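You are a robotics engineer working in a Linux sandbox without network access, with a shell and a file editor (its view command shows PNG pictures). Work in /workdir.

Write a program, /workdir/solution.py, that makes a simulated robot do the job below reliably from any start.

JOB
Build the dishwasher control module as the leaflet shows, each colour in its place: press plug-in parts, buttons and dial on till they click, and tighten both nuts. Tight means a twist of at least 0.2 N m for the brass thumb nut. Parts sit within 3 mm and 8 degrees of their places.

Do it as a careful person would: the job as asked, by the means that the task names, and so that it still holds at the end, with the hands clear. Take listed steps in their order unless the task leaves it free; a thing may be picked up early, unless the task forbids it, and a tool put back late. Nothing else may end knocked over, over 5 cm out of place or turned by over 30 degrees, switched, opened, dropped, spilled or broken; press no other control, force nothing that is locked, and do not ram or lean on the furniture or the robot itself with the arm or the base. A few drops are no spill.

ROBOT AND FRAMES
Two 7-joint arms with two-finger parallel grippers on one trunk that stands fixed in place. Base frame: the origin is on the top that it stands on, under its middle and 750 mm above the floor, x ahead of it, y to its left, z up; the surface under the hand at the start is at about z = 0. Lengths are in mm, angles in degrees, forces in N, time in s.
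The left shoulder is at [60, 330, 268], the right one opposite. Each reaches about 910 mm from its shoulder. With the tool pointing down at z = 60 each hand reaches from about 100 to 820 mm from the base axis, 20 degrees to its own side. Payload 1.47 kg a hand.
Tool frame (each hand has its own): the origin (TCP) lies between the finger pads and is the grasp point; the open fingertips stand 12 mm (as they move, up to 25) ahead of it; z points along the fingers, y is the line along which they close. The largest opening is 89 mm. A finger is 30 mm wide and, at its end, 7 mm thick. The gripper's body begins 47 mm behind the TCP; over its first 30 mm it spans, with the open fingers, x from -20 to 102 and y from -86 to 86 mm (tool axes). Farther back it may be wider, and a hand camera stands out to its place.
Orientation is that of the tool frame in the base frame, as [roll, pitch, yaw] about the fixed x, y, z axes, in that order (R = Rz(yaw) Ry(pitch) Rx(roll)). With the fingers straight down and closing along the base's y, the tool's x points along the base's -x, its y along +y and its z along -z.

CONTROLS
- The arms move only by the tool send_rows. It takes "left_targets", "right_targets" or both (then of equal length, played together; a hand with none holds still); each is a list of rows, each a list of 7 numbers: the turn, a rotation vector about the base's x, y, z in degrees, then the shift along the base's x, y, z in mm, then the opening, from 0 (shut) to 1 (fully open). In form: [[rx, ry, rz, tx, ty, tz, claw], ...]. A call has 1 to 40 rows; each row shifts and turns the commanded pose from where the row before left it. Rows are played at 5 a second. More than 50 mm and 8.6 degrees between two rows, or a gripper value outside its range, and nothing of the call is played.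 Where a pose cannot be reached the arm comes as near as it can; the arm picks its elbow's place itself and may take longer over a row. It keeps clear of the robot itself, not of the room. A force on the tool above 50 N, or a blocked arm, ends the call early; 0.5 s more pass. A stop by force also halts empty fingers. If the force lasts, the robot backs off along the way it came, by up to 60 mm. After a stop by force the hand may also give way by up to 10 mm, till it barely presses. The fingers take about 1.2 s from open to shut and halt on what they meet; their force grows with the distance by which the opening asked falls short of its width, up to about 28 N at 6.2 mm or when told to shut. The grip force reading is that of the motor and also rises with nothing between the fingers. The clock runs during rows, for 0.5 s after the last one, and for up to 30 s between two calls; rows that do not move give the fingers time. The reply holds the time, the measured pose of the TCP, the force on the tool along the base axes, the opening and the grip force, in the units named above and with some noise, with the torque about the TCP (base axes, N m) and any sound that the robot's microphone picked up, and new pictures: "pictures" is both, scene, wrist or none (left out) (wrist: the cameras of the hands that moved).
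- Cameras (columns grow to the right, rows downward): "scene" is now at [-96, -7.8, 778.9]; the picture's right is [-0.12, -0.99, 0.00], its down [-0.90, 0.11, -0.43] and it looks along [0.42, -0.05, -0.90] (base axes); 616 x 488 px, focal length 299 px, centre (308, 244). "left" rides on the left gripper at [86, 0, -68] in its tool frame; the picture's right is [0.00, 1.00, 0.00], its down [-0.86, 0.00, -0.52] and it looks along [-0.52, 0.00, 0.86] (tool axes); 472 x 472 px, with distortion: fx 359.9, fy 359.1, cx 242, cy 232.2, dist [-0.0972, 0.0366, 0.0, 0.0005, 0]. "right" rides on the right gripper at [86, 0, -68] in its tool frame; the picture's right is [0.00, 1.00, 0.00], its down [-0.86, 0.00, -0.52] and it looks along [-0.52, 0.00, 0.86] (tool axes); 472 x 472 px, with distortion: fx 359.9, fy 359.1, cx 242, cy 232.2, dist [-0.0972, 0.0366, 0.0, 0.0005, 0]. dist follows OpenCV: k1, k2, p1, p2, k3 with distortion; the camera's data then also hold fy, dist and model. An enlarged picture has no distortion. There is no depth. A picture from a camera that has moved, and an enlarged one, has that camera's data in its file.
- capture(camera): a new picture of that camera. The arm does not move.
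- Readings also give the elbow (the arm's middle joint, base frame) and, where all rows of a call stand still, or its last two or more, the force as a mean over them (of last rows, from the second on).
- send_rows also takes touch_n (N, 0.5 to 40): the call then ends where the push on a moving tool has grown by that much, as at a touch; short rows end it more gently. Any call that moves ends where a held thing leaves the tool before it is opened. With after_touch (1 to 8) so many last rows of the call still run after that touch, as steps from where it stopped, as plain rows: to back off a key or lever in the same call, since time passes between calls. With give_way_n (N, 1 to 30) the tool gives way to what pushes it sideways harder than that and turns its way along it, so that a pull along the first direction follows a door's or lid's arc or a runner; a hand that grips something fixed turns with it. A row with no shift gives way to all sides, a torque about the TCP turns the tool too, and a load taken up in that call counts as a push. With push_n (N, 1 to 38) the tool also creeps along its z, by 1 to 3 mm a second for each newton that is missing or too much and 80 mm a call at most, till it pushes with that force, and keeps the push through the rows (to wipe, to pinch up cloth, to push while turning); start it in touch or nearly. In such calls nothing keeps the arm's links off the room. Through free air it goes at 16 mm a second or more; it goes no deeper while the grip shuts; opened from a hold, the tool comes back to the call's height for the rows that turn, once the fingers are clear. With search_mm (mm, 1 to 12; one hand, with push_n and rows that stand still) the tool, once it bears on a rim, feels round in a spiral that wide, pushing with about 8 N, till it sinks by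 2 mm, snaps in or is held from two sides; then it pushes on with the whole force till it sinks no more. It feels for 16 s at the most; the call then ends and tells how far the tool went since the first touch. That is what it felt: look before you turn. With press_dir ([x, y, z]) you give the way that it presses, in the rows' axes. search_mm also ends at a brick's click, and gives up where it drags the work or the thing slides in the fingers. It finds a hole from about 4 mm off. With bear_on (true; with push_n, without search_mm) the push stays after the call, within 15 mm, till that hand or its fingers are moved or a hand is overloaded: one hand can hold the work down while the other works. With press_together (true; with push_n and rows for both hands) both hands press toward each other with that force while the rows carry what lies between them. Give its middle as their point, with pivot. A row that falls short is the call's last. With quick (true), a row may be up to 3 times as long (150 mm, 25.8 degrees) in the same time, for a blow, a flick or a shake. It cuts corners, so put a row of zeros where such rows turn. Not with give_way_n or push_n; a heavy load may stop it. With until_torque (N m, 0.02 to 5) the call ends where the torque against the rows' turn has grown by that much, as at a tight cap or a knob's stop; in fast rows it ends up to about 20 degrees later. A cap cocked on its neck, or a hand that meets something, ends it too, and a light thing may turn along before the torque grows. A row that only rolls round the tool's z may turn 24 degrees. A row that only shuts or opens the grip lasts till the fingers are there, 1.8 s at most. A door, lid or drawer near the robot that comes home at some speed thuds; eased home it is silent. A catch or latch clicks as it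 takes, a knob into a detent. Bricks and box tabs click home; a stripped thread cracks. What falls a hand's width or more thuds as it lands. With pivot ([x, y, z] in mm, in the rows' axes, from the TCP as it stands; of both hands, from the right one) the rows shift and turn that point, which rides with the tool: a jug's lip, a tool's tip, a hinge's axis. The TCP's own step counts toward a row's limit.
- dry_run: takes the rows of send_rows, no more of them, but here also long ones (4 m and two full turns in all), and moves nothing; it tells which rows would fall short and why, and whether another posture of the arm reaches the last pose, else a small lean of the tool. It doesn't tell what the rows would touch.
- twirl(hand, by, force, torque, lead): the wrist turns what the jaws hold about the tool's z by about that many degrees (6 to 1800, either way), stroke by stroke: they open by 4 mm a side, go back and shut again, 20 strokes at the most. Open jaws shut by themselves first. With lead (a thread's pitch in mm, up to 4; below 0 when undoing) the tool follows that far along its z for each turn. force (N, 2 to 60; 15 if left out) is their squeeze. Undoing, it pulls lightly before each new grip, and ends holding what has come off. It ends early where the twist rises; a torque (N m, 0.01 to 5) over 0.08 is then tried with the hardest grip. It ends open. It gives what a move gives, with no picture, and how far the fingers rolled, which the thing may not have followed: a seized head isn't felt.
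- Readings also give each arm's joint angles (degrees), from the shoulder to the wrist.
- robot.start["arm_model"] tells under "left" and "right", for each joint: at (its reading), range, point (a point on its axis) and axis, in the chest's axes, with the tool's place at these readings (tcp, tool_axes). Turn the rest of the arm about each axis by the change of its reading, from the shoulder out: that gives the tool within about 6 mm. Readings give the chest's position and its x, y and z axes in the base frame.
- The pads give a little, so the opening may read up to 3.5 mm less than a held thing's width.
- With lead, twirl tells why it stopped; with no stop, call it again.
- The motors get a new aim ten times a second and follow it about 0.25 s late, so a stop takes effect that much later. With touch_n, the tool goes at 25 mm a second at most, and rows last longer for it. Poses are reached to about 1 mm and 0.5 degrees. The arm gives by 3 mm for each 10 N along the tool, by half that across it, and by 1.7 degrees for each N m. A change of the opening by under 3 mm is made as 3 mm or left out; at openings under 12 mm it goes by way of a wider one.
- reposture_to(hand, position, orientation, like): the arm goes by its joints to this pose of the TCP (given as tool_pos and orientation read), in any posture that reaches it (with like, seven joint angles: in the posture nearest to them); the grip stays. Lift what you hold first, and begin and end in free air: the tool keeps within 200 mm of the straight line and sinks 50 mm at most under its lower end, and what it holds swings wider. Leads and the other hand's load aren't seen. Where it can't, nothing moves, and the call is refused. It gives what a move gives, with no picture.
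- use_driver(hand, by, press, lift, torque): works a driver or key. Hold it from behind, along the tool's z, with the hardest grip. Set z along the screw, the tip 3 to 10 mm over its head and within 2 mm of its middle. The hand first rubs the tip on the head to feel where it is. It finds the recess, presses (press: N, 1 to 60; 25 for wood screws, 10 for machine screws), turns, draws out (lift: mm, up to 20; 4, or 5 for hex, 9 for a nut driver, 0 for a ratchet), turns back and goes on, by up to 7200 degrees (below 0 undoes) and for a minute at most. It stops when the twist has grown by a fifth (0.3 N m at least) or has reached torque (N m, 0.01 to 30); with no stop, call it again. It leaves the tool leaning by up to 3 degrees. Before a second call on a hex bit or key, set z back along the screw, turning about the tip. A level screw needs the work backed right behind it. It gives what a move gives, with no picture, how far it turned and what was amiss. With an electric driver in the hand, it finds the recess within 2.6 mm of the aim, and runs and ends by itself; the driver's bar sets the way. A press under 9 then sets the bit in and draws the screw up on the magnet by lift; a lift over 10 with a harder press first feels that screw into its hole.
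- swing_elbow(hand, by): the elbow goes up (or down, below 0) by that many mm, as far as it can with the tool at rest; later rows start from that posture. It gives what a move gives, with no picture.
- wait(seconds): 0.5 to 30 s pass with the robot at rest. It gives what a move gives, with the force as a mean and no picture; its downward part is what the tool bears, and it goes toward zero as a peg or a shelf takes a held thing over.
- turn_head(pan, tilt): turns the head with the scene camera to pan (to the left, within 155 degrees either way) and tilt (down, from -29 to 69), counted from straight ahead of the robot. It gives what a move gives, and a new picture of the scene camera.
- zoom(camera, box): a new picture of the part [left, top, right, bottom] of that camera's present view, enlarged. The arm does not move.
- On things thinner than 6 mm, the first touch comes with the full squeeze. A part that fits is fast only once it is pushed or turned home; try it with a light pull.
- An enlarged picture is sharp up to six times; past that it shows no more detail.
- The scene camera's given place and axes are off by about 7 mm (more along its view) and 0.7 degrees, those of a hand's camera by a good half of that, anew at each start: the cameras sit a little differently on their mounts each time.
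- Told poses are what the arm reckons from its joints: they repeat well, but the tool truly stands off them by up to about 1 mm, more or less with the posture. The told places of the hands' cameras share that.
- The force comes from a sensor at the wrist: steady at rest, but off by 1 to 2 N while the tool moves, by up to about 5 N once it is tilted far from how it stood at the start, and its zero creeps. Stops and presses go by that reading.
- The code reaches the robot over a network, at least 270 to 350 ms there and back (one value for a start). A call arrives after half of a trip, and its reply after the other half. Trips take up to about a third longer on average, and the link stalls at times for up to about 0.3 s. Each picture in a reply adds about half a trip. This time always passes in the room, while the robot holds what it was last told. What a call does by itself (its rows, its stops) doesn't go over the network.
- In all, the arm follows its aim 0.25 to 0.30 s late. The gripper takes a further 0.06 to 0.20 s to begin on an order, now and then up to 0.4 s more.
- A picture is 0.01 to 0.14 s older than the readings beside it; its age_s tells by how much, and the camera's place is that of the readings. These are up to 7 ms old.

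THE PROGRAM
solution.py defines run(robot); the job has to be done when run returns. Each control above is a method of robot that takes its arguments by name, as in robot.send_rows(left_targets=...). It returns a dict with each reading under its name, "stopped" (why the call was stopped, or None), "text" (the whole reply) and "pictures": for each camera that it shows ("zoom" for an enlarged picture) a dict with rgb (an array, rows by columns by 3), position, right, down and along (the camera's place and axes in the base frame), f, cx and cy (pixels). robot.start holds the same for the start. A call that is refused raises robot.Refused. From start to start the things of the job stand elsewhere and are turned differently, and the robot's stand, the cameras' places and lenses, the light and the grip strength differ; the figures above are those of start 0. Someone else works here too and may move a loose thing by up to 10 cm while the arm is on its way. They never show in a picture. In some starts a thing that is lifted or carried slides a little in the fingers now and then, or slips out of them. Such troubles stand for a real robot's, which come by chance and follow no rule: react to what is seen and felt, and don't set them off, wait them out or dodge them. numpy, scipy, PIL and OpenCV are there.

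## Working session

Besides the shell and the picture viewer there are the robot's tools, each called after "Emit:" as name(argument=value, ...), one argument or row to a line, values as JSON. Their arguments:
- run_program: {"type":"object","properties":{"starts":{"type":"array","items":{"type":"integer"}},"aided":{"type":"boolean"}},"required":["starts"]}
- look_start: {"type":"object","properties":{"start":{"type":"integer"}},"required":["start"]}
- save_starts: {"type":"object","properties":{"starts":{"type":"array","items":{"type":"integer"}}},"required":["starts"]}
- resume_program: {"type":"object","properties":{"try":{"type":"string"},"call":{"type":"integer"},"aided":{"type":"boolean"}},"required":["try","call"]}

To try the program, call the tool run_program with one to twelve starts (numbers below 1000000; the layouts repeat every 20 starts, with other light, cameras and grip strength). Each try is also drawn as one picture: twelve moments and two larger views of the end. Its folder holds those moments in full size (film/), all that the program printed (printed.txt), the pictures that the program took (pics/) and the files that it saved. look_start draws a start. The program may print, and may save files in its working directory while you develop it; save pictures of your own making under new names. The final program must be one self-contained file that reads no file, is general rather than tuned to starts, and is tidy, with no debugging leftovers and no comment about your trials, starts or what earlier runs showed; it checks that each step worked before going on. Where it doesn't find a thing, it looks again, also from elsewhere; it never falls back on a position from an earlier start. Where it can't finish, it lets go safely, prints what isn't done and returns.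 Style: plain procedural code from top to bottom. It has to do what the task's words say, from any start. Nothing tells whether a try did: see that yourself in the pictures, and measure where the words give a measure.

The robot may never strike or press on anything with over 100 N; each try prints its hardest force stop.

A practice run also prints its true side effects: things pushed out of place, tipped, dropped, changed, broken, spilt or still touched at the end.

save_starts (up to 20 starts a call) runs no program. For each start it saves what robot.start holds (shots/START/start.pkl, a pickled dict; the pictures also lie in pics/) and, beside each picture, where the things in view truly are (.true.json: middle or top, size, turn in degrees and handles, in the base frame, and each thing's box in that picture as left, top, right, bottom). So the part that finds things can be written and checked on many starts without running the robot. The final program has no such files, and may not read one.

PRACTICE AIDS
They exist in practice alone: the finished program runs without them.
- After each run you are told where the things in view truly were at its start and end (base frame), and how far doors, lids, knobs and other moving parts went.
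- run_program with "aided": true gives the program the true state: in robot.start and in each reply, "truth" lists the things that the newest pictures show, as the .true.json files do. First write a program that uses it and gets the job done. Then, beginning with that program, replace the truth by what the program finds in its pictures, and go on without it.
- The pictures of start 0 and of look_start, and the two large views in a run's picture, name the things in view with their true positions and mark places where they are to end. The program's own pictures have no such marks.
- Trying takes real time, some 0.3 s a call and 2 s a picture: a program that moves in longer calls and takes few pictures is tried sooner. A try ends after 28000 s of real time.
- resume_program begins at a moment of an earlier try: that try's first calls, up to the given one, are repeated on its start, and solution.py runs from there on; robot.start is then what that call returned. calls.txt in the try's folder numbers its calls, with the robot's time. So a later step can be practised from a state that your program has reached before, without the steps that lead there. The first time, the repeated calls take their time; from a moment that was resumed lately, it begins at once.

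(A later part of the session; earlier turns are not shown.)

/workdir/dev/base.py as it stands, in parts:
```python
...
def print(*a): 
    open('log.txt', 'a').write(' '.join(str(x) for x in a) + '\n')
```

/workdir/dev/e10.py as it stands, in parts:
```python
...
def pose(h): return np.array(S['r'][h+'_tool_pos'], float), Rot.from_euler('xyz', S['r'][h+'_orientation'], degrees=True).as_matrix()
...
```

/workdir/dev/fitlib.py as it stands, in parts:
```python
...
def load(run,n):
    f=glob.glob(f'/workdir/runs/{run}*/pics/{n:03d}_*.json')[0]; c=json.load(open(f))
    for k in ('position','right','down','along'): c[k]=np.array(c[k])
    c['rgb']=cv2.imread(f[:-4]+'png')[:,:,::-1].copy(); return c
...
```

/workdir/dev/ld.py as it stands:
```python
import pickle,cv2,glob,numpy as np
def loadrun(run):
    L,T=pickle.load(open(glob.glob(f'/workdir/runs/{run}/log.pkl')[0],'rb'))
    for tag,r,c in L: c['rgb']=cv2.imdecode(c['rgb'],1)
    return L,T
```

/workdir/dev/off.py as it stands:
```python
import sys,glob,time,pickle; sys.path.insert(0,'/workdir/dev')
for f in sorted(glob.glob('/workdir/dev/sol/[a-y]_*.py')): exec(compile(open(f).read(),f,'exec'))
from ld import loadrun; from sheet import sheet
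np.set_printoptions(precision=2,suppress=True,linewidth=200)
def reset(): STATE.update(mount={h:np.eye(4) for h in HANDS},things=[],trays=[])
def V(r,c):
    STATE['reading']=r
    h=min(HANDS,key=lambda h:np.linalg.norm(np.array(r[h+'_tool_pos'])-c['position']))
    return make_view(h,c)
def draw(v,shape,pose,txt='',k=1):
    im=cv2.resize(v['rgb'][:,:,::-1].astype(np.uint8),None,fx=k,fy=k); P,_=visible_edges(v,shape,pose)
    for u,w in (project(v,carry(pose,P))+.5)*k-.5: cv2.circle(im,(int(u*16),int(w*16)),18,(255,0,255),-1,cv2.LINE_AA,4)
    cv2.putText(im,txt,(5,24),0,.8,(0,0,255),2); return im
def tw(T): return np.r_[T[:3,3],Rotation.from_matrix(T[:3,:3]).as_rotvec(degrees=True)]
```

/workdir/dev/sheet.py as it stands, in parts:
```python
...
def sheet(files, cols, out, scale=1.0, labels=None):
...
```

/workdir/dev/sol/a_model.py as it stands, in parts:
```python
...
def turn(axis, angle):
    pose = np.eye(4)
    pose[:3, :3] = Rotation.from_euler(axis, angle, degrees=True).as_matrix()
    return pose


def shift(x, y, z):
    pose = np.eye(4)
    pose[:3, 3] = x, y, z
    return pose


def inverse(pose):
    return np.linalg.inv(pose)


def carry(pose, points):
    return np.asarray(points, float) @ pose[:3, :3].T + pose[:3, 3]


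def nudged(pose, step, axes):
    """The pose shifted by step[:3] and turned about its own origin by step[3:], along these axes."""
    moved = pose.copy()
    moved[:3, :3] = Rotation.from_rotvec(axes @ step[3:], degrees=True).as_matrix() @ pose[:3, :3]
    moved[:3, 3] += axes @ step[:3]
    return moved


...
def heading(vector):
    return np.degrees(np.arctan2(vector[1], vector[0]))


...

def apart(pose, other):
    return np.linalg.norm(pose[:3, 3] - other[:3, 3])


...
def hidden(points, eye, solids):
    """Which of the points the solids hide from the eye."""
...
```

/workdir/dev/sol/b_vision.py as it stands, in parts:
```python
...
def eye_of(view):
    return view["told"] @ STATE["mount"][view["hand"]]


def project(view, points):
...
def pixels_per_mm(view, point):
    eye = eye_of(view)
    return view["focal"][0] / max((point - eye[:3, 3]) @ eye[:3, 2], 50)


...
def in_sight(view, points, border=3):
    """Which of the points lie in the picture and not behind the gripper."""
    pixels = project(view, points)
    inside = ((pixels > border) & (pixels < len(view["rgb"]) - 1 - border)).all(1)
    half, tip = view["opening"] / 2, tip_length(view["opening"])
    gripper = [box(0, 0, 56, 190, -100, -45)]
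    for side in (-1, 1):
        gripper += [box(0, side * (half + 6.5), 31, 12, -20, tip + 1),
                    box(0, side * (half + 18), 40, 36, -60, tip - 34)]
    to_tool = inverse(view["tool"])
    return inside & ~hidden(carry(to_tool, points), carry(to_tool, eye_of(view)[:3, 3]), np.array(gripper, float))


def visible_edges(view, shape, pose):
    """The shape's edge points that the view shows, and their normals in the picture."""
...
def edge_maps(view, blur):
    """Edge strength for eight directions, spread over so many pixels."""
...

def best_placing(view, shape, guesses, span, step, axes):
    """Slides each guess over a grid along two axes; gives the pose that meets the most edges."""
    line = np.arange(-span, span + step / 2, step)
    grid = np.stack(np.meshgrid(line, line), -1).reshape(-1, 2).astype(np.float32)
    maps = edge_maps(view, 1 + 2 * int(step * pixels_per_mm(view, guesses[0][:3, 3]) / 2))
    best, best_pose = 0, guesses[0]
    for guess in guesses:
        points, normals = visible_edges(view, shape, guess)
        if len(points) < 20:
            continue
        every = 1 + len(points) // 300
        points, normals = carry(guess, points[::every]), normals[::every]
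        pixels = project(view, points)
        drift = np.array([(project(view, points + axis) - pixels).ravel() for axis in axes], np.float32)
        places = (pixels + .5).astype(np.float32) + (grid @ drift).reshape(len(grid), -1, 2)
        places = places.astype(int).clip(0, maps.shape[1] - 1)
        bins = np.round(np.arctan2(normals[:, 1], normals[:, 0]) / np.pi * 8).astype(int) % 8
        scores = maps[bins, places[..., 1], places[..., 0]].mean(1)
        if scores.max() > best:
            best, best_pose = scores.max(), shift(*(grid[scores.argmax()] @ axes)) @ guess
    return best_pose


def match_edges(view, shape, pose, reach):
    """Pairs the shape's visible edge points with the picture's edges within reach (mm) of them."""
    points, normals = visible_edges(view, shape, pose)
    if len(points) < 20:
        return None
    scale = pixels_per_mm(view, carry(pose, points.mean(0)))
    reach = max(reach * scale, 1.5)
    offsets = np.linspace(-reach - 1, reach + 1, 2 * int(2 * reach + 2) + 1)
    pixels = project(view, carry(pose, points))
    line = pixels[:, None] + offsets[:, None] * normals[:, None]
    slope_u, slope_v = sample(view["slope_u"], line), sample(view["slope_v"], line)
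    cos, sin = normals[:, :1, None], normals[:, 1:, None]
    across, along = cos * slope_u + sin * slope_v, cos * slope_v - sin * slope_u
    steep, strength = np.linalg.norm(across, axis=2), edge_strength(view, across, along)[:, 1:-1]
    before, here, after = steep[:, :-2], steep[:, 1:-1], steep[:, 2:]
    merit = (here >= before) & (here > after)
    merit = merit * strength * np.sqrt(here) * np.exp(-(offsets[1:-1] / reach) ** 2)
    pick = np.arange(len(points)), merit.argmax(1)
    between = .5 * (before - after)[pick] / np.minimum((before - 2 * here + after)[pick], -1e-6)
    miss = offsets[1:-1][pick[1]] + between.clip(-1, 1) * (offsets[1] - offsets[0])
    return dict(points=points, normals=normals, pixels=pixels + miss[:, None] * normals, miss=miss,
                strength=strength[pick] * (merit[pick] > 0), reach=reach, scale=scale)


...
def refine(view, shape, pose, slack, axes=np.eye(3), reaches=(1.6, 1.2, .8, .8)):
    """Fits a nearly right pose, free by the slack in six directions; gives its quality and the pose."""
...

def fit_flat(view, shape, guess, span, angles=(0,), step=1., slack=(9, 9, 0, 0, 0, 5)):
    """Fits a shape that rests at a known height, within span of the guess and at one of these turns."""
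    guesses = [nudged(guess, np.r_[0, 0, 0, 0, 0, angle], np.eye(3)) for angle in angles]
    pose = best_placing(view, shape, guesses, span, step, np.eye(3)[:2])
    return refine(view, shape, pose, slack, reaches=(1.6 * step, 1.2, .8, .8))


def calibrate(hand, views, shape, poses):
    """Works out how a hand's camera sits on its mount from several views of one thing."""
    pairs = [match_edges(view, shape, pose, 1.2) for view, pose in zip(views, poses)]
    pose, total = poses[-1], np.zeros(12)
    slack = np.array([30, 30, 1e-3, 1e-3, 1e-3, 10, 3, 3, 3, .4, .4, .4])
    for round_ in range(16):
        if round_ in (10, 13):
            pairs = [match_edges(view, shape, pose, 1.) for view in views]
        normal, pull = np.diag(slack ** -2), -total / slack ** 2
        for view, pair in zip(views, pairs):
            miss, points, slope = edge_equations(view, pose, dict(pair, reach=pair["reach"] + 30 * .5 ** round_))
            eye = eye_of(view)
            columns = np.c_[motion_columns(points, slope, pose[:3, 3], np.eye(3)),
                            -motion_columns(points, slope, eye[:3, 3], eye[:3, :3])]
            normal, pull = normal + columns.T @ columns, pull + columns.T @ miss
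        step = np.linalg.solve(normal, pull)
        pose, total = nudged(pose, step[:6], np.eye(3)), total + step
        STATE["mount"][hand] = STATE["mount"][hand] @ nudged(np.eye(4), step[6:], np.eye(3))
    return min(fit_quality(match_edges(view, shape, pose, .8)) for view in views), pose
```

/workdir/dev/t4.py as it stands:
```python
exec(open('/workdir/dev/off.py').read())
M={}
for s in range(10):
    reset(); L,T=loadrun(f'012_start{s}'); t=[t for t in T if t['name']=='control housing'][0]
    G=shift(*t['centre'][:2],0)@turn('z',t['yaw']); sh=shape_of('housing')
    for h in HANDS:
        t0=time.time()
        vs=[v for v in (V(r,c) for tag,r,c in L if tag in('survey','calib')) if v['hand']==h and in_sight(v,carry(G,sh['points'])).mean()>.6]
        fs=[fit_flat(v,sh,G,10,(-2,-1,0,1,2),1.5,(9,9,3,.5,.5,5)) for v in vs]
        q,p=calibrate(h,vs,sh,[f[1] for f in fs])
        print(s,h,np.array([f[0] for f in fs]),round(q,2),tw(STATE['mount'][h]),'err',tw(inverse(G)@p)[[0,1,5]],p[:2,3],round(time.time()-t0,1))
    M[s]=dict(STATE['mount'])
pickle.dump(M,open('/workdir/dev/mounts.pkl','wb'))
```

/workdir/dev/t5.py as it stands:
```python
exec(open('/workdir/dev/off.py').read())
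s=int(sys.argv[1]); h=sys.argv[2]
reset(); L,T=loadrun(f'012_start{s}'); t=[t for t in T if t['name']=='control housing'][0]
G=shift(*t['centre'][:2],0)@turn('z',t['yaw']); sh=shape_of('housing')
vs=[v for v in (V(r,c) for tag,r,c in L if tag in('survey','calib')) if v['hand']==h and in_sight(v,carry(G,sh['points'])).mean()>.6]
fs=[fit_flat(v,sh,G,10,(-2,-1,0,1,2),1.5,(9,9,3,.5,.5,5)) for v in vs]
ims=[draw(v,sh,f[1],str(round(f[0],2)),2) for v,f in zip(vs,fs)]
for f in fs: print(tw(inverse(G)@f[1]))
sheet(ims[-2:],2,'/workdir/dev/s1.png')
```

View /workdir/dev/s1.png

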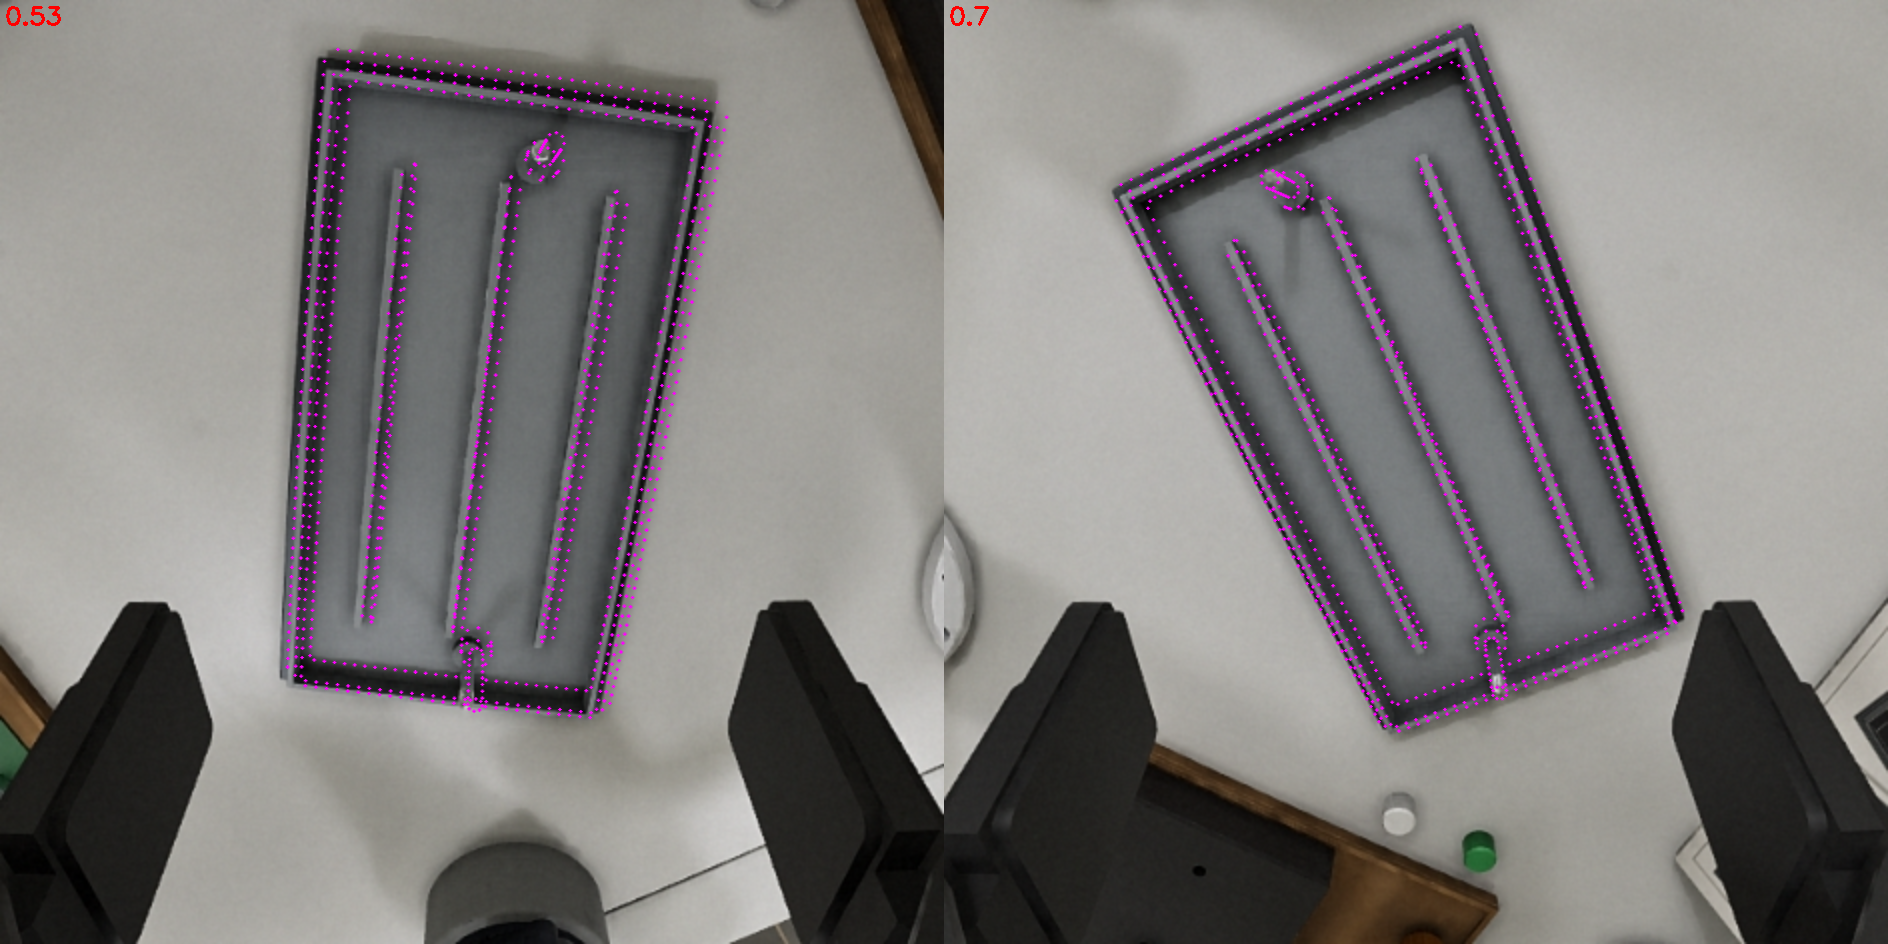

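```bash
cd /workdir && python3 - <<'E'
s=open('dev/sol/b_vision.py').read()
a=s.index('def best_placing'); b=s.index('def match_edges')
s=s[:a]+'''def likely_placings(view, shape, guesses, span, step, axes):
    """Slides each guess over a grid along two axes; gives the poses that meet most edges, best first."""
    line = np.arange(-span, span + step / 2, step)
    grid = np.stack(np.meshgrid(line, line), -1).reshape(-1, 2).astype(np.float32)
    maps = edge_maps(view, 1 + 2 * int(step * pixels_per_mm(view, guesses[0][:3, 3]) / 2))
    found = []
    for guess in guesses:
        points, normals = visible_edges(view, shape, guess)
        if len(points) < 20:
            continue
        every = 1 + len(points) // 300
        points, normals = carry(guess, points[::every]), normals[::every]
        pixels = project(view, points)
        drift = np.array([(project(view, points + axis) - pixels).ravel() for axis in axes], np.float32)
        places = (pixels + .5).astype(np.float32) + (grid @ drift).reshape(len(grid), -1, 2)
        places = places.astype(int).clip(0, maps.shape[1] - 1)
        bins = np.round(np.arctan2(normals[:, 1], normals[:, 0]) / np.pi * 8).astype(int) % 8
        scores = maps[bins, places[..., 1], places[..., 0]].mean(1)
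        peaks = np.flatnonzero(scores == cv2.dilate(scores.reshape(len(line), -1), np.ones((3, 3))).ravel())
        found += [(scores[k], shift(*(grid[k] @ axes)) @ guess) for k in peaks[np.argsort(-scores[peaks])][:4]]
    return [pose for _, pose in sorted(found, key=lambda entry: -entry[0])]


'''+s[b:]
a=s.index('def fit_flat'); b=s.index('def calibrate')
s=s[:a]+'''def best_of(fits, otherwise):
    return max(fits, key=lambda fit: fit[0], default=(0, otherwise))


def fit_flat(view, shape, guess, span, angles=(0,), step=1., slack=(9, 9, 0, 0, 0, 5), tries=3):
    """Fits a shape that rests at a known height, within span of the guess and at one of these turns."""
    guesses = [nudged(guess, np.r_[0, 0, 0, 0, 0, angle], np.eye(3)) for angle in angles]
    placings = likely_placings(view, shape, guesses, span, step, np.eye(3)[:2])[:tries]
    return best_of([refine(view, shape, pose, slack, reaches=(1.6 * step, 1.2, .8, .8)) for pose in placings], guess)


'''+s[b:]
open('dev/sol/b_vision.py','w').write(s)
E
sed -i 's/(9,9,3,.5,.5,5))/(9,9,3,.5,.5,5),12)/' dev/t4.py dev/t5.py; python3 dev/t4.py
```

```text
0 left [0.64 0.71 0.68] 0.68 [ 2.54  0.99 -0.49  0.25 -0.31  0.04] err [0.92 0.81 0.36] [ 259.78 -117.12] 1.8
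0 right [0.69 0.69 0.7 ] 0.67 [ 1.5  -1.17 -0.53  0.29  0.46  0.  ] err [1.25 0.58 0.44] [ 259.65 -116.73] 1.8
1 left [0.68 0.68 0.69] 0.68 [-2.98  3.61  1.01  0.03 -0.28 -0.13] err [-0.04  0.01  0.44] [ 257.96 -116.98] 1.7
1 right [0.63 0.59 0.61] 0.6 [ 3.56  1.12 -1.68  0.22 -0.03  0.77] err [ 2.88 -0.56 -0.44] [ 260.59 -118.38] 1.8
2 left [0.67 0.66] 0.66 [ 1.69  0.61 -0.13  0.4   0.06 -0.02] err [-0.37  0.08 -0.24] [ 247.38 -158.05] 1.3
2 right [0.57 0.52 0.57] 0.61 [ 3.67 -3.85 -2.86 -0.34  0.42 -0.1 ] err [-0.79 -0.24 -0.17] [ 247.76 -157.69] 2.0
3 left [0.69 0.55 0.53] 0.53 [ 3.95  5.89  5.3   0.17 -0.56 -0.64] err [1.11 1.35 0.78] [219.29 -86.18] 1.9
3 right [0.64 0.7  0.61] 0.67 [-1.51 -1.93 -2.98 -0.22 -0.06  0.04] err [ 0.56 -0.31 -0.08] [217.66 -85.54] 1.7
4 left [0.67 0.69 0.67] 0.63 [-0.43  1.87  0.42  0.49 -0.15 -0.18] err [ 0.57 -0.16  0.43] [170.29  59.52] 1.8
4 right [0.69 0.73] 0.69 [-1.42 -0.2   0.26 -0.18 -0.1   0.  ] err [ 0.6  -0.16  0.28] [170.3   59.55] 1.2
5 left [0.67 0.66] 0.66 [-0.05  0.95  0.21  0.22  0.05  0.02] err [-1.82  0.29  0.42] [ 275.76 -156.58] 1.2
5 right [0.64 0.62 0.68] 0.61 [ 1.29 -1.96 -0.73  0.13 -0.2   0.18] err [-0.31  0.67  0.31] [ 274.2  -156.71] 1.8
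6 left [0.63 0.64 0.68] 0.62 [-3.04  1.47  0.29  0.07 -0.26 -0.06] err [ 0.28 -0.61  0.36] [251.07 -55.67] 1.8
6 right [0.71 0.69 0.68] 0.68 [ 2.02 -0.17  0.05  0.04 -0.04 -0.26] err [-0.17 -0.92  0.13] [250.56 -55.82] 1.7
7 left [0.67 0.65 0.68] 0.62 [-2.86  2.33  0.37  0.07 -0.31 -0.52] err [ 0.21 -1.7   0.24] [ 219.09 -114.29] 1.7
7 right [0.68 0.64 0.63] 0.61 [-1.43  2.36 -0.12  0.21  0.16  0.27] err [-1.08 -1.18 -0.46] [ 220.27 -115.02] 1.8
8 left [0.63 0.66 0.66] 0.63 [ 0.49  0.06  0.18  0.03 -0.07  0.45] err [ 0.7  -1.18 -0.44] [ 273.39 -107.32] 1.8
8 right [0.63 0.61 0.62] 0.6 [ 3.18 -2.99 -1.01  0.29  0.24  0.73] err [ 0.21  0.25 -0.65] [ 273.27 -105.8 ] 1.7
9 left [0.63 0.64 0.64] 0.62 [ 0.59 -0.2  -0.74  0.22 -0.1  -0.07] err [-0.69 -1.    0.14] [180.86 -87.59] 1.6
9 right [0.63 0.64 0.66] 0.6 [ 0.76  1.52  0.78 -0.14  0.31  0.02] err [-0.13 -0.2   0.3 ] [181.77 -87.93] 1.7
```

```bash
cd /workdir && cat > dev/t6.py <<'E'
exec(open('/workdir/dev/off.py').read())
ims=[]
for s in (0,3,7):
    reset(); L,T=loadrun(f'012_start{s}')
    ims+=[c['rgb'][:,:,::-1] for tag,r,c in L if tag=='survey'][::-1]
sheet(ims,6,'/workdir/dev/s1.png',.68)
import json
for s in range(20):
    d={}
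    for f in glob.glob(f'/workdir/shots/{s}/pics/*.true.json'):
        j=json.load(open(f)); 
        for t in (j if isinstance(j,list) else j.get('things',[])): d[t['name']]=t
    print(s,[(n[:7],t['centre'],t.get('yaw')) for n,t in d.items() if any(k in n for k in('leaflet','bottle','saucer','sponge'))])
E
python3 dev/t6.py
```

```text
0 []
1 [('control', [545.0, -52.0, 133.0], -92.0)]
2 []
3 []
4 [('spray b', [550.0, -188.0, 135.0], 4.0), ('scrap s', [520.0, -378.0, 10.0], -26.0)]
5 []
6 [('control', [552.0, -65.0, 133.0], -93.0), ('dish sp', [575.0, 250.0, 16.0], None), ('spray b', [542.0, -367.0, 225.0], None), ('spray b', [578.0, -360.0, 135.0], 12.0)]
7 []
8 [('control', [565.0, -13.0, 133.0], -93.0), ('spray b', [560.0, -332.0, 135.0], -18.0)]
9 [('control', [536.0, -5.0, 133.0], -88.0), ('spray b', [536.0, -289.0, 135.0], 31.0)]
10 []
11 []
12 [('control', [568.0, -59.0, 133.0], -95.0)]
13 []
14 [('control', [551.0, 87.0, 133.0], -91.0)]
15 []
16 []
17 []
18 []
19 []
```

View /workdir/dev/s1.png

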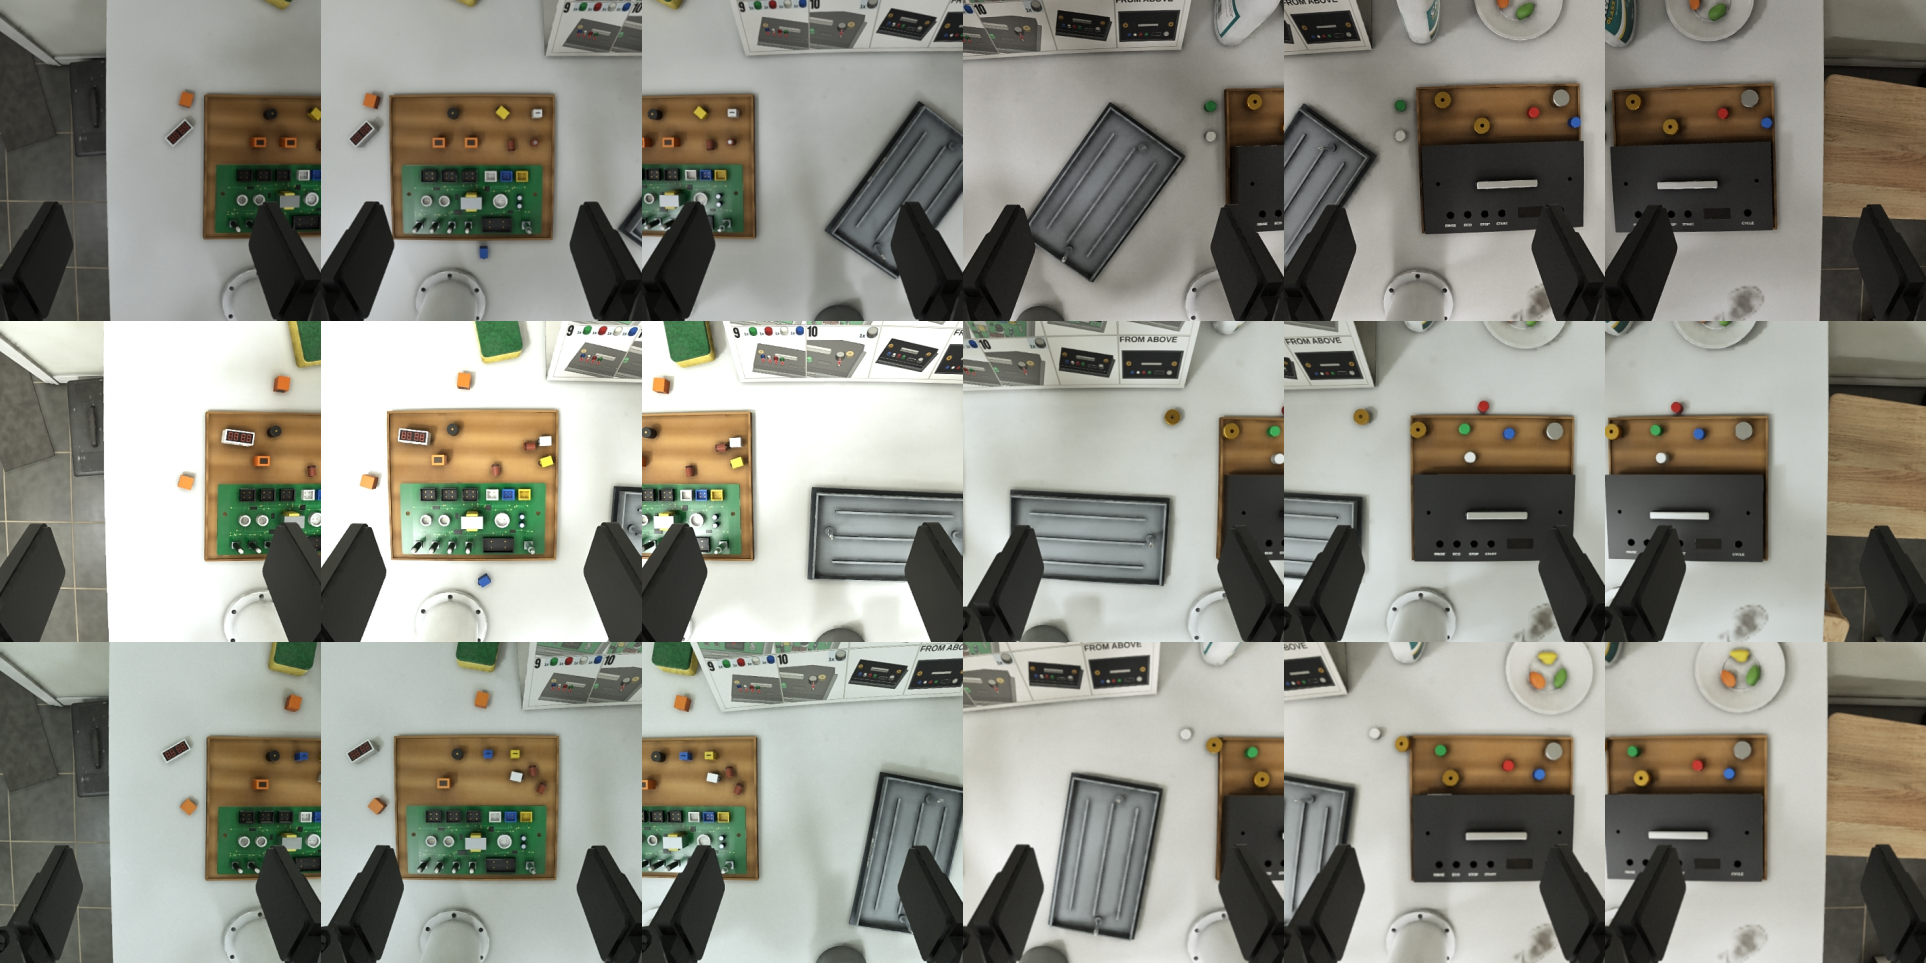

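```bash
cd /workdir && python3 dev/t5.py 3 left; cp dev/s1.png dev/s2.png; python3 dev/t5.py 1 right; python3 - <<'E'
import cv2,numpy as np,pickle
a=cv2.imread('/workdir/dev/s2.png');b=cv2.imread('/workdir/dev/s1.png')
cv2.imwrite('/workdir/dev/s1.png',np.vstack([a[:760],b[:760]]))
s=pickle.load(open('/workdir/shots/0/start.pkl','rb'))
for h in ('left','right'): print({k:np.round(v,1).tolist() for k,v in s['arm_model'][h].items()})
print([k for k in s])
E
```

```text
[ 0.15  4.03  4.77 -0.1   0.03  0.29]
[ 4.71 -3.24  3.53 -0.54  0.    0.31]
[-2.    7.69  1.65  0.18 -0.07  0.25]
[ 0.47  1.4  -3.62 -0.14  0.25  0.36]
[ 2.67  3.14 -3.82 -0.04  0.15  0.29]
[ 1.52 -3.65 -3.21  0.03 -0.2   0.3 ]Traceback (most recent call last):
  File "<stdin>", line 5, in <module>
    return _wrapfunc(a, 'round', decimals=decimals, out=out)
    return _wrapit(obj, method, *args, **kwds)
    result = getattr(arr, method)(*args, **kwds)
numpy._core._exceptions._UFuncOutputCastingError: Cannot cast ufunc 'multiply' output from dtype('float64') to dtype('bool') with casting rule 'same_kind'
```

View /workdir/dev/s1.png

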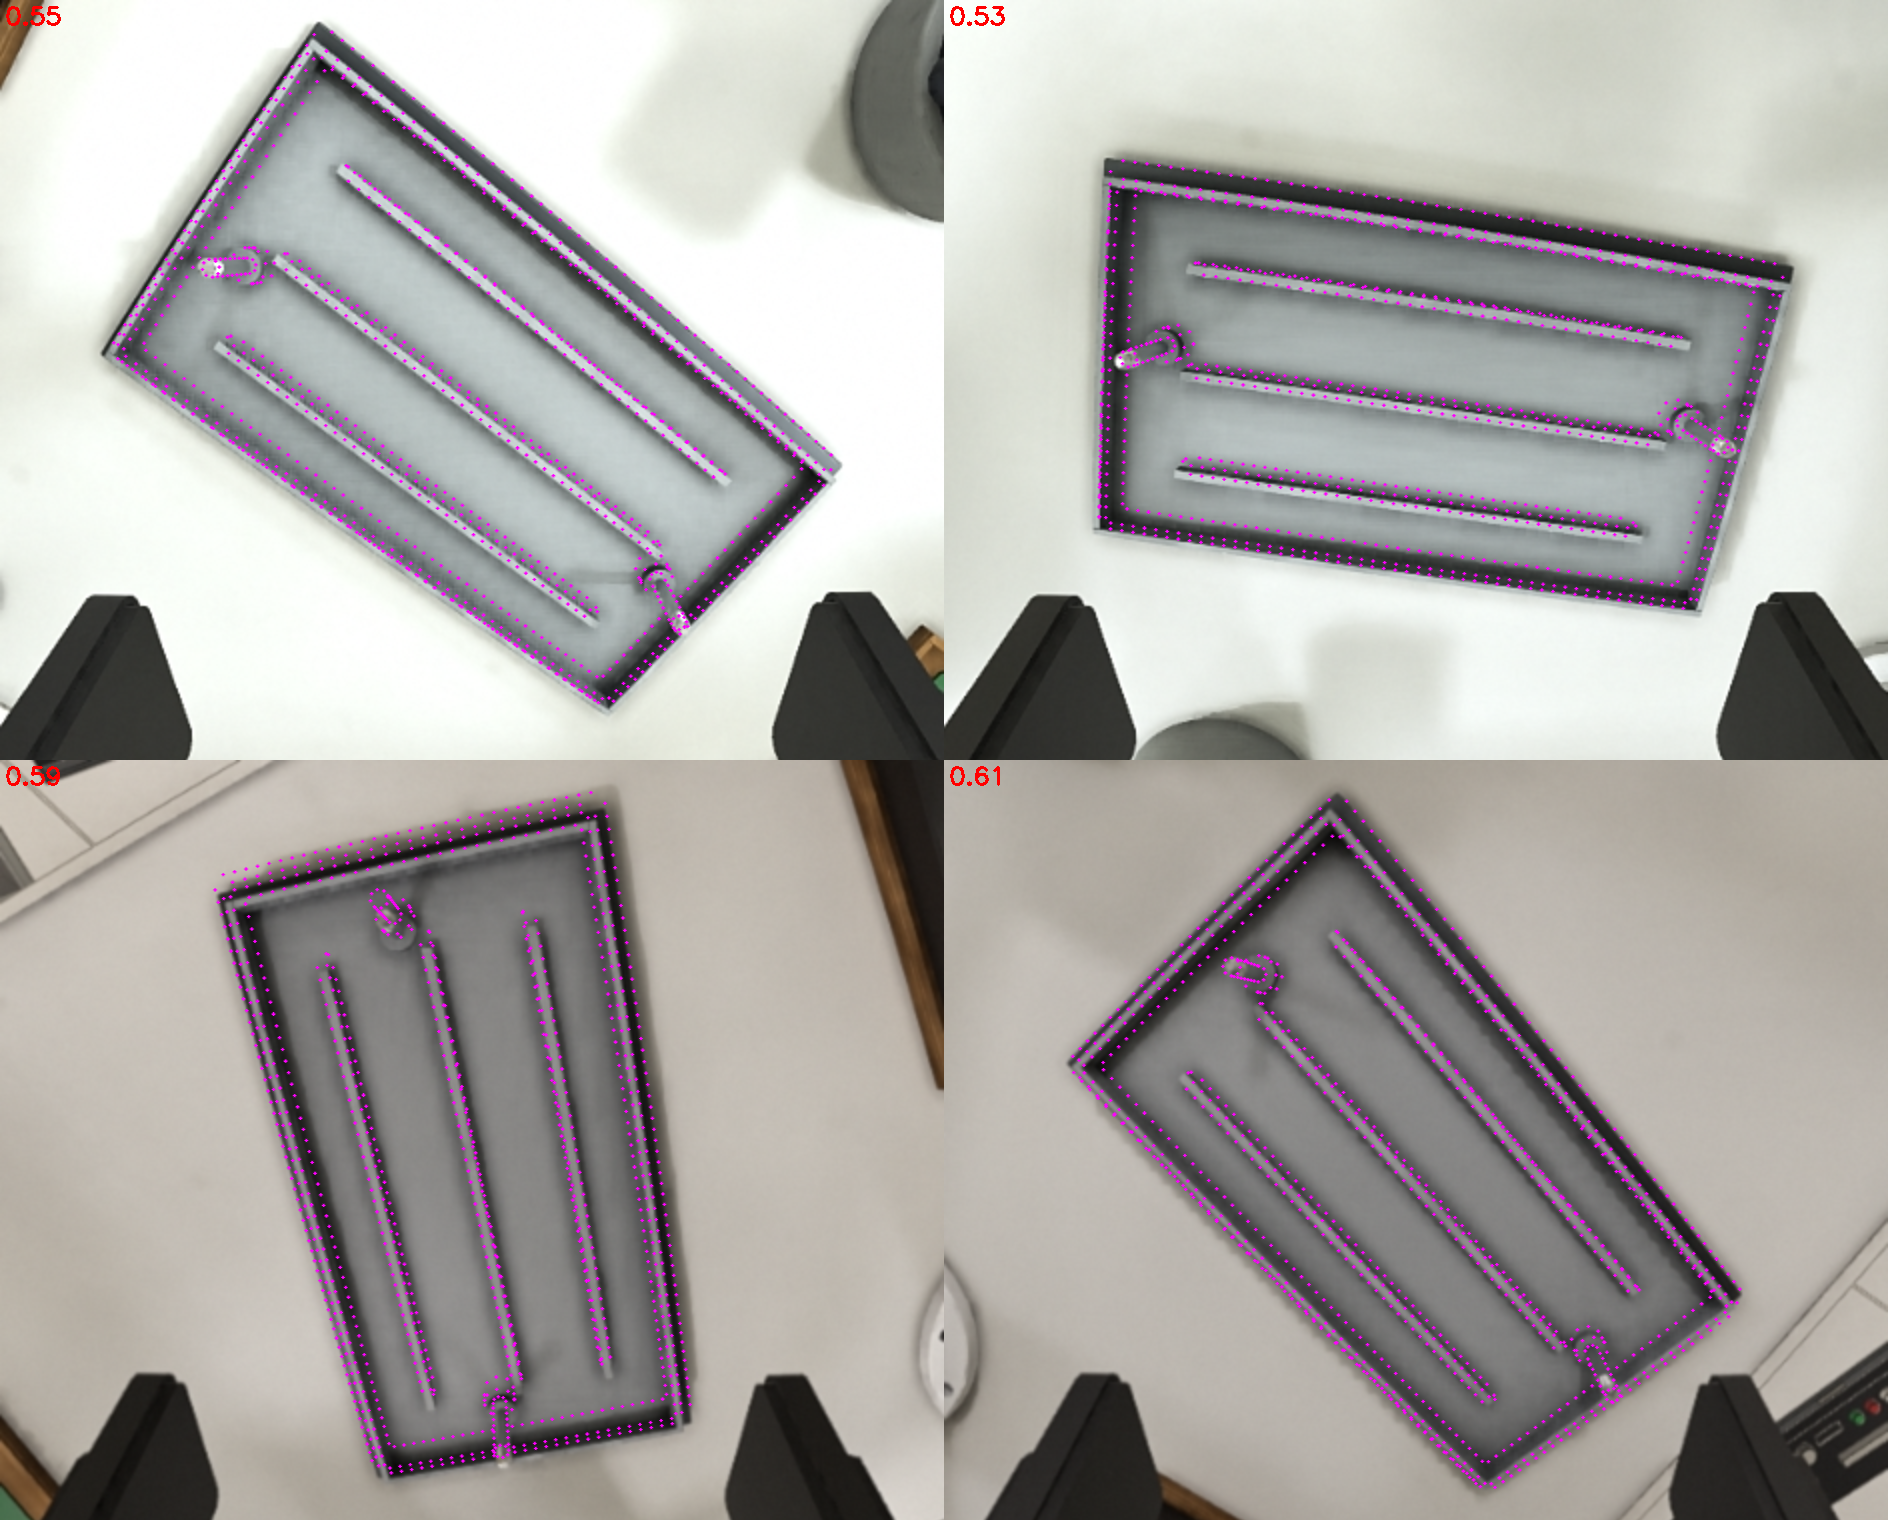

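```bash
cd /workdir && python3 - <<'E'
s=open('dev/sol/b_vision.py').read()
s=s.replace('''    guesses = [nudged(guess, np.r_[0, 0, 0, 0, 0, angle], np.eye(3)) for angle in angles]
''','''    lifts = (0,) if slack[2] < 2 else (-4, -2, 0, 2, 4)
    guesses = [nudged(guess, np.r_[0, 0, lift, 0, 0, angle], np.eye(3)) for angle in angles for lift in lifts]
''')
s=s.replace('''    to_tool = inverse(view["tool"])
    return inside & ~hidden(carry(to_tool, points), carry(to_tool, eye_of(view)[:3, 3]), np.array(gripper, float))
''','''    to_tool = inverse(view["tool"])
    eye = carry(to_tool, eye_of(view)[:3, 3])
    inside[inside] = ~hidden(carry(to_tool, np.asarray(points)[inside]), eye, np.array(gripper, float))
    return inside
''')
open('dev/sol/b_vision.py','w').write(s)
import pickle,numpy as np
s=pickle.load(open('/workdir/shots/0/start.pkl','rb'))
for h in ('left','right'): print(s['arm_model'][h])
print([k for k in s])
E
sed -i 's/(-2,-1,0,1,2)/(-1,-.5,0,.5,1)/; s/,1.5,(9,9,3/,1,(9,9,3/' dev/t4.py dev/t5.py;  python3 dev/t4.py
```

```text
{'at': [-52.65, -32.87, 43.43, 132.68, 22.9, 73.72, 159.13], 'range': [[-175.0, 175.0], [-116.0, 118.0], [-175.0, 175.0], [-3.0, 181.0], [-175.0, 175.0], [-95.0, 178.0], [-175.0, 175.0]], 'point': [[60.0, 330.0, 0.0], [60.0, 330.0, 0.0], [-36.5, 203.6, 246.1], [11.6, 207.1, 266.8], [348.3, 303.3, 239.6], [348.3, 303.3, 239.6], [419.4, 330.4, 142.7]], 'axis': [[0.0, 0.0, -1.0], [-0.7949, 0.6067, 0.0], [0.3293, 0.4315, -0.8399], [-0.2269, 0.8996, 0.3731], [-0.8971, -0.3423, 0.2796], [-0.3566, 0.9343, -0.0006], [-0.0009, 0.0003, 1.0]], 'slides': [False, False, False, False, False, False, False], 'tcp': [419.5, 330.4, -7.1], 'tool_axes': [[-1.0, -0.0003, -0.0009], [-0.0003, 1.0, -0.0003], [0.0009, -0.0003, -1.0]]}
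{'at': [22.79, -1.56, 4.36, 109.3, 0.14, 72.27, -152.82], 'range': [[-175.0, 175.0], [-116.0, 118.0], [-175.0, 175.0], [-3.0, 181.0], [-175.0, 175.0], [-95.0, 178.0], [-175.0, 175.0]], 'point': [[60.0, -330.0, 0.0], [60.0, -330.0, 0.0], [52.7, -333.1, 292.9], [99.4, -309.1, 294.3], [410.7, -149.6, 263.8], [410.7, -149.6, 263.8], [478.3, -114.9, 166.7]], 'axis': [[0.0, 0.0, 1.0], [-0.3874, 0.9219, 0.0], [-0.025, -0.0105, 0.9996], [-0.4563, 0.8898, -0.0021], [0.8478, 0.434, -0.3048], [-0.4556, 0.8902, 0.0003], [-0.0004, 0.0002, -1.0]], 'slides': [False, False, False, False, False, False, False], 'tcp': [478.2, -114.9, 16.9], 'tool_axes': [[-1.0, 0.0013, 0.0004], [0.0013, 1.0, 0.0002], [-0.0004, 0.0002, -1.0]]}
['stopped', 'text', 'clock', 'left_tool_pos', 'left_orientation', 'left_force', 'left_wrist_torque', 'left_opening', 'left_grip_force', 'left_joint angles', 'left_elbow', 'right_tool_pos', 'right_orientation', 'right_force', 'right_wrist_torque', 'right_opening', 'right_grip_force', 'right_joint angles', 'right_elbow', 'chest position', 'chest axes', 'head pan, tilt', 'pictures', 'arm_model']
0 left [0.69 0.72 0.68] 0.68 [ 2.56  0.85 -0.31  0.23 -0.31  0.04] err [0.9  0.8  0.35] [ 259.8  -117.12] 2.3
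0 right [0.69 0.69 0.7 ] 0.67 [ 1.51 -1.21 -0.46  0.29  0.46  0.  ] err [1.25 0.58 0.44] [ 259.65 -116.74] 2.4
1 left [0.68 0.68 0.69] 0.68 [-2.96  3.61  0.94  0.02 -0.29 -0.14] err [-0.04  0.01  0.44] [ 257.97 -116.98] 2.5
1 right [0.67 0.66 0.71] 0.62 [ 3.11 -1.31 -0.17  0.16 -0.05  0.22] err [ 1.21 -0.01  0.08] [ 259.15 -117.36] 2.6
2 left [0.67 0.66] 0.66 [ 1.69  0.61 -0.13  0.4   0.06 -0.02] err [-0.37  0.08 -0.24] [ 247.38 -158.05] 1.8
2 right [0.65 0.56 0.68] 0.56 [ 5.27 -1.39 -0.34  0.05  0.33  0.34] err [-2.17  0.11 -0.58] [ 249.18 -157.92] 2.6
3 left [0.72 0.63 0.64] 0.65 [ 2.46  7.68  3.56  0.42 -0.27 -0.34] err [0.55 1.45 0.58] [219.42 -85.62] 2.4
3 right [0.67 0.7  0.71] 0.67 [-1.15 -3.32 -0.68 -0.35 -0.11 -0.05] err [ 0.66 -0.4   0.  ] [217.56 -85.64] 2.5
4 left [0.66 0.69 0.69] 0.62 [-0.63  2.26 -0.19  0.53 -0.12 -0.14] err [ 0.64 -0.15  0.42] [170.29  59.59] 2.6
4 right [0.69 0.73] 0.68 [-1.46 -0.09  0.08 -0.17 -0.09  0.  ] err [ 0.59 -0.15  0.27] [170.28  59.54] 1.7
5 left [0.68 0.66] 0.66 [-0.1   1.    0.06  0.23  0.06  0.02] err [-1.82  0.3   0.42] [ 275.75 -156.58] 1.7
5 right [0.64 0.62 0.68] 0.61 [ 1.3  -1.92 -0.78  0.14 -0.2   0.19] err [-0.31  0.67  0.31] [ 274.2  -156.71] 2.4
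6 left [0.63 0.64 0.68] 0.62 [-3.05  1.64  0.11  0.1  -0.26 -0.06] err [ 0.27 -0.64  0.36] [251.06 -55.7 ] 2.2
6 right [0.71 0.69 0.68] 0.68 [ 2.02 -0.17  0.08  0.04 -0.04 -0.26] err [-0.16 -0.91  0.14] [250.56 -55.82] 2.2
7 left [0.67 0.7  0.72] 0.65 [-2.22 -0.85 -0.21 -0.05 -0.21  0.15] err [ 0.42 -0.94 -0.37] [ 218.75 -115.  ] 2.1
7 right [0.68 0.67 0.66] 0.65 [-1.55 -1.39  0.02 -0.2   0.07 -0.05] err [ 0.41 -1.67 -0.18] [ 218.88 -114.28] 2.3
8 left [0.63 0.66 0.66] 0.63 [ 0.49  0.07  0.17  0.03 -0.07  0.45] err [ 0.7  -1.18 -0.44] [ 273.39 -107.32] 2.2
8 right [0.63 0.61 0.62] 0.6 [ 3.17 -3.01 -1.02  0.29  0.25  0.73] err [ 0.23  0.25 -0.65] [ 273.28 -105.81] 2.2
9 left [0.63 0.64 0.64] 0.62 [ 0.58 -0.24 -0.68  0.21 -0.09 -0.07] err [-0.68 -1.    0.14] [180.86 -87.6 ] 2.0
9 right [0.63 0.64 0.66] 0.6 [ 0.74  1.54  0.73 -0.14  0.31  0.02] err [-0.14 -0.19  0.3 ] [181.78 -87.92] 2.1
```

```bash
cd /workdir && python3 - <<'E'
s=open('dev/sol/b_vision.py').read()
s=s.replace('''    pose, total = poses[-1], np.zeros(12)
''','''    pose, total = laid_flat(poses[-1], 0), np.zeros(12)
''')
open('dev/sol/b_vision.py','w').write(s)
s=open('dev/sol/a_model.py').read()
s=s.replace('''def apart(''','''def laid_flat(pose, z):
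    return shift(*pose[:2, 3], z) @ turn("z", heading(pose[:3, 0]))


def apart(''')
open('dev/sol/a_model.py','w').write(s)
E
python3 dev/t4.py
```

```text
0 left [0.69 0.72 0.68] 0.67 [ 2.71  2.35 -3.76  0.32 -0.33 -0.12] err [0.97 0.73 0.51] [ 259.79 -117.02] 2.3
0 right [0.69 0.69 0.7 ] 0.68 [ 1.44  0.57 -3.62  0.45  0.46  0.13] err [1.31 0.51 0.32] [ 259.64 -116.65] 2.3
1 left [0.68 0.68 0.69] 0.68 [-2.97  3.02  1.61 -0.05 -0.28 -0.14] err [0.   0.04 0.44] [ 258.02 -116.96] 2.3
1 right [0.67 0.66 0.71] 0.63 [ 3.28 -0.49 -5.13  0.05 -0.09  0.42] err [ 1.3  -0.07 -0.13] [ 259.22 -117.45] 2.5
2 left [0.67 0.66] 0.66 [ 2.33  0.39  0.96  0.41 -0.05 -0.07] err [-0.28  0.09 -0.24] [ 247.29 -158.06] 1.7
2 right [0.65 0.56 0.68] 0.56 [ 4.99  1.93 -7.32  0.29  0.37  0.34] err [-2.02  0.11 -0.56] [ 249.02 -157.93] 2.4
3 left [0.72 0.63 0.64] 0.68 [ 2.02  4.77 10.47  0.24 -0.21  0.05] err [0.22 1.42 0.22] [219.41 -85.29] 2.3
3 right [0.67 0.7  0.71] 0.68 [-1.53 -0.11 -5.49 -0.03 -0.06  0.09] err [ 0.58 -0.38 -0.16] [217.59 -85.56] 2.2
4 left [0.66 0.69 0.69] 0.64 [-0.49  0.55  2.48  0.35 -0.15 -0.18] err [ 0.67 -0.16  0.44] [170.31  59.62] 2.2
4 right [0.69 0.73] 0.69 [-1.43 -0.96  2.4  -0.21 -0.1   0.  ] err [ 0.65 -0.2   0.27] [170.34  59.59] 1.4
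5 left [0.68 0.66] 0.66 [ 0.34  1.05  1.98  0.33 -0.03 -0.01] err [-1.73  0.28  0.42] [ 275.66 -156.55] 1.5
5 right [0.64 0.62 0.68] 0.61 [ 1.35 -1.65 -1.48  0.15 -0.21  0.2 ] err [-0.34  0.67  0.29] [ 274.23 -156.71] 2.2
6 left [0.63 0.64 0.68] 0.62 [-2.95  1.79 -0.34  0.1  -0.28 -0.09] err [ 0.25 -0.61  0.39] [251.05 -55.65] 2.2
6 right [0.71 0.69 0.68] 0.68 [ 1.72  0.5  -1.9   0.07  0.01 -0.15] err [-0.15 -0.9   0.05] [250.58 -55.81] 2.2
7 left [0.67 0.7  0.72] 0.66 [-1.4   0.6  -5.24 -0.04 -0.34 -0.13] err [ 0.36 -0.97 -0.14] [ 218.82 -114.98] 2.1
7 right [0.68 0.67 0.66] 0.66 [-1.84  0.53 -4.51 -0.06  0.11  0.05] err [ 0.54 -1.69 -0.27] [ 218.76 -114.24] 2.2
8 left [0.63 0.66 0.66] 0.63 [ 0.62  0.55 -1.24  0.04 -0.09  0.37] err [ 0.67 -1.15 -0.37] [ 273.37 -107.27] 2.2
8 right [0.63 0.61 0.62] 0.61 [ 3.52 -3.79  1.44  0.27  0.19  0.57] err [ 0.23  0.29 -0.51] [ 273.29 -105.77] 2.3
9 left [0.63 0.64 0.64] 0.62 [ 0.7  -0.61 -0.2   0.17 -0.11 -0.06] err [-0.67 -0.97  0.12] [180.89 -87.61] 2.1
9 right [0.63 0.64 0.66] 0.61 [ 0.77  0.48  2.67 -0.23  0.31 -0.04] err [-0.03 -0.18  0.37] [181.82 -88.01] 2.2
```

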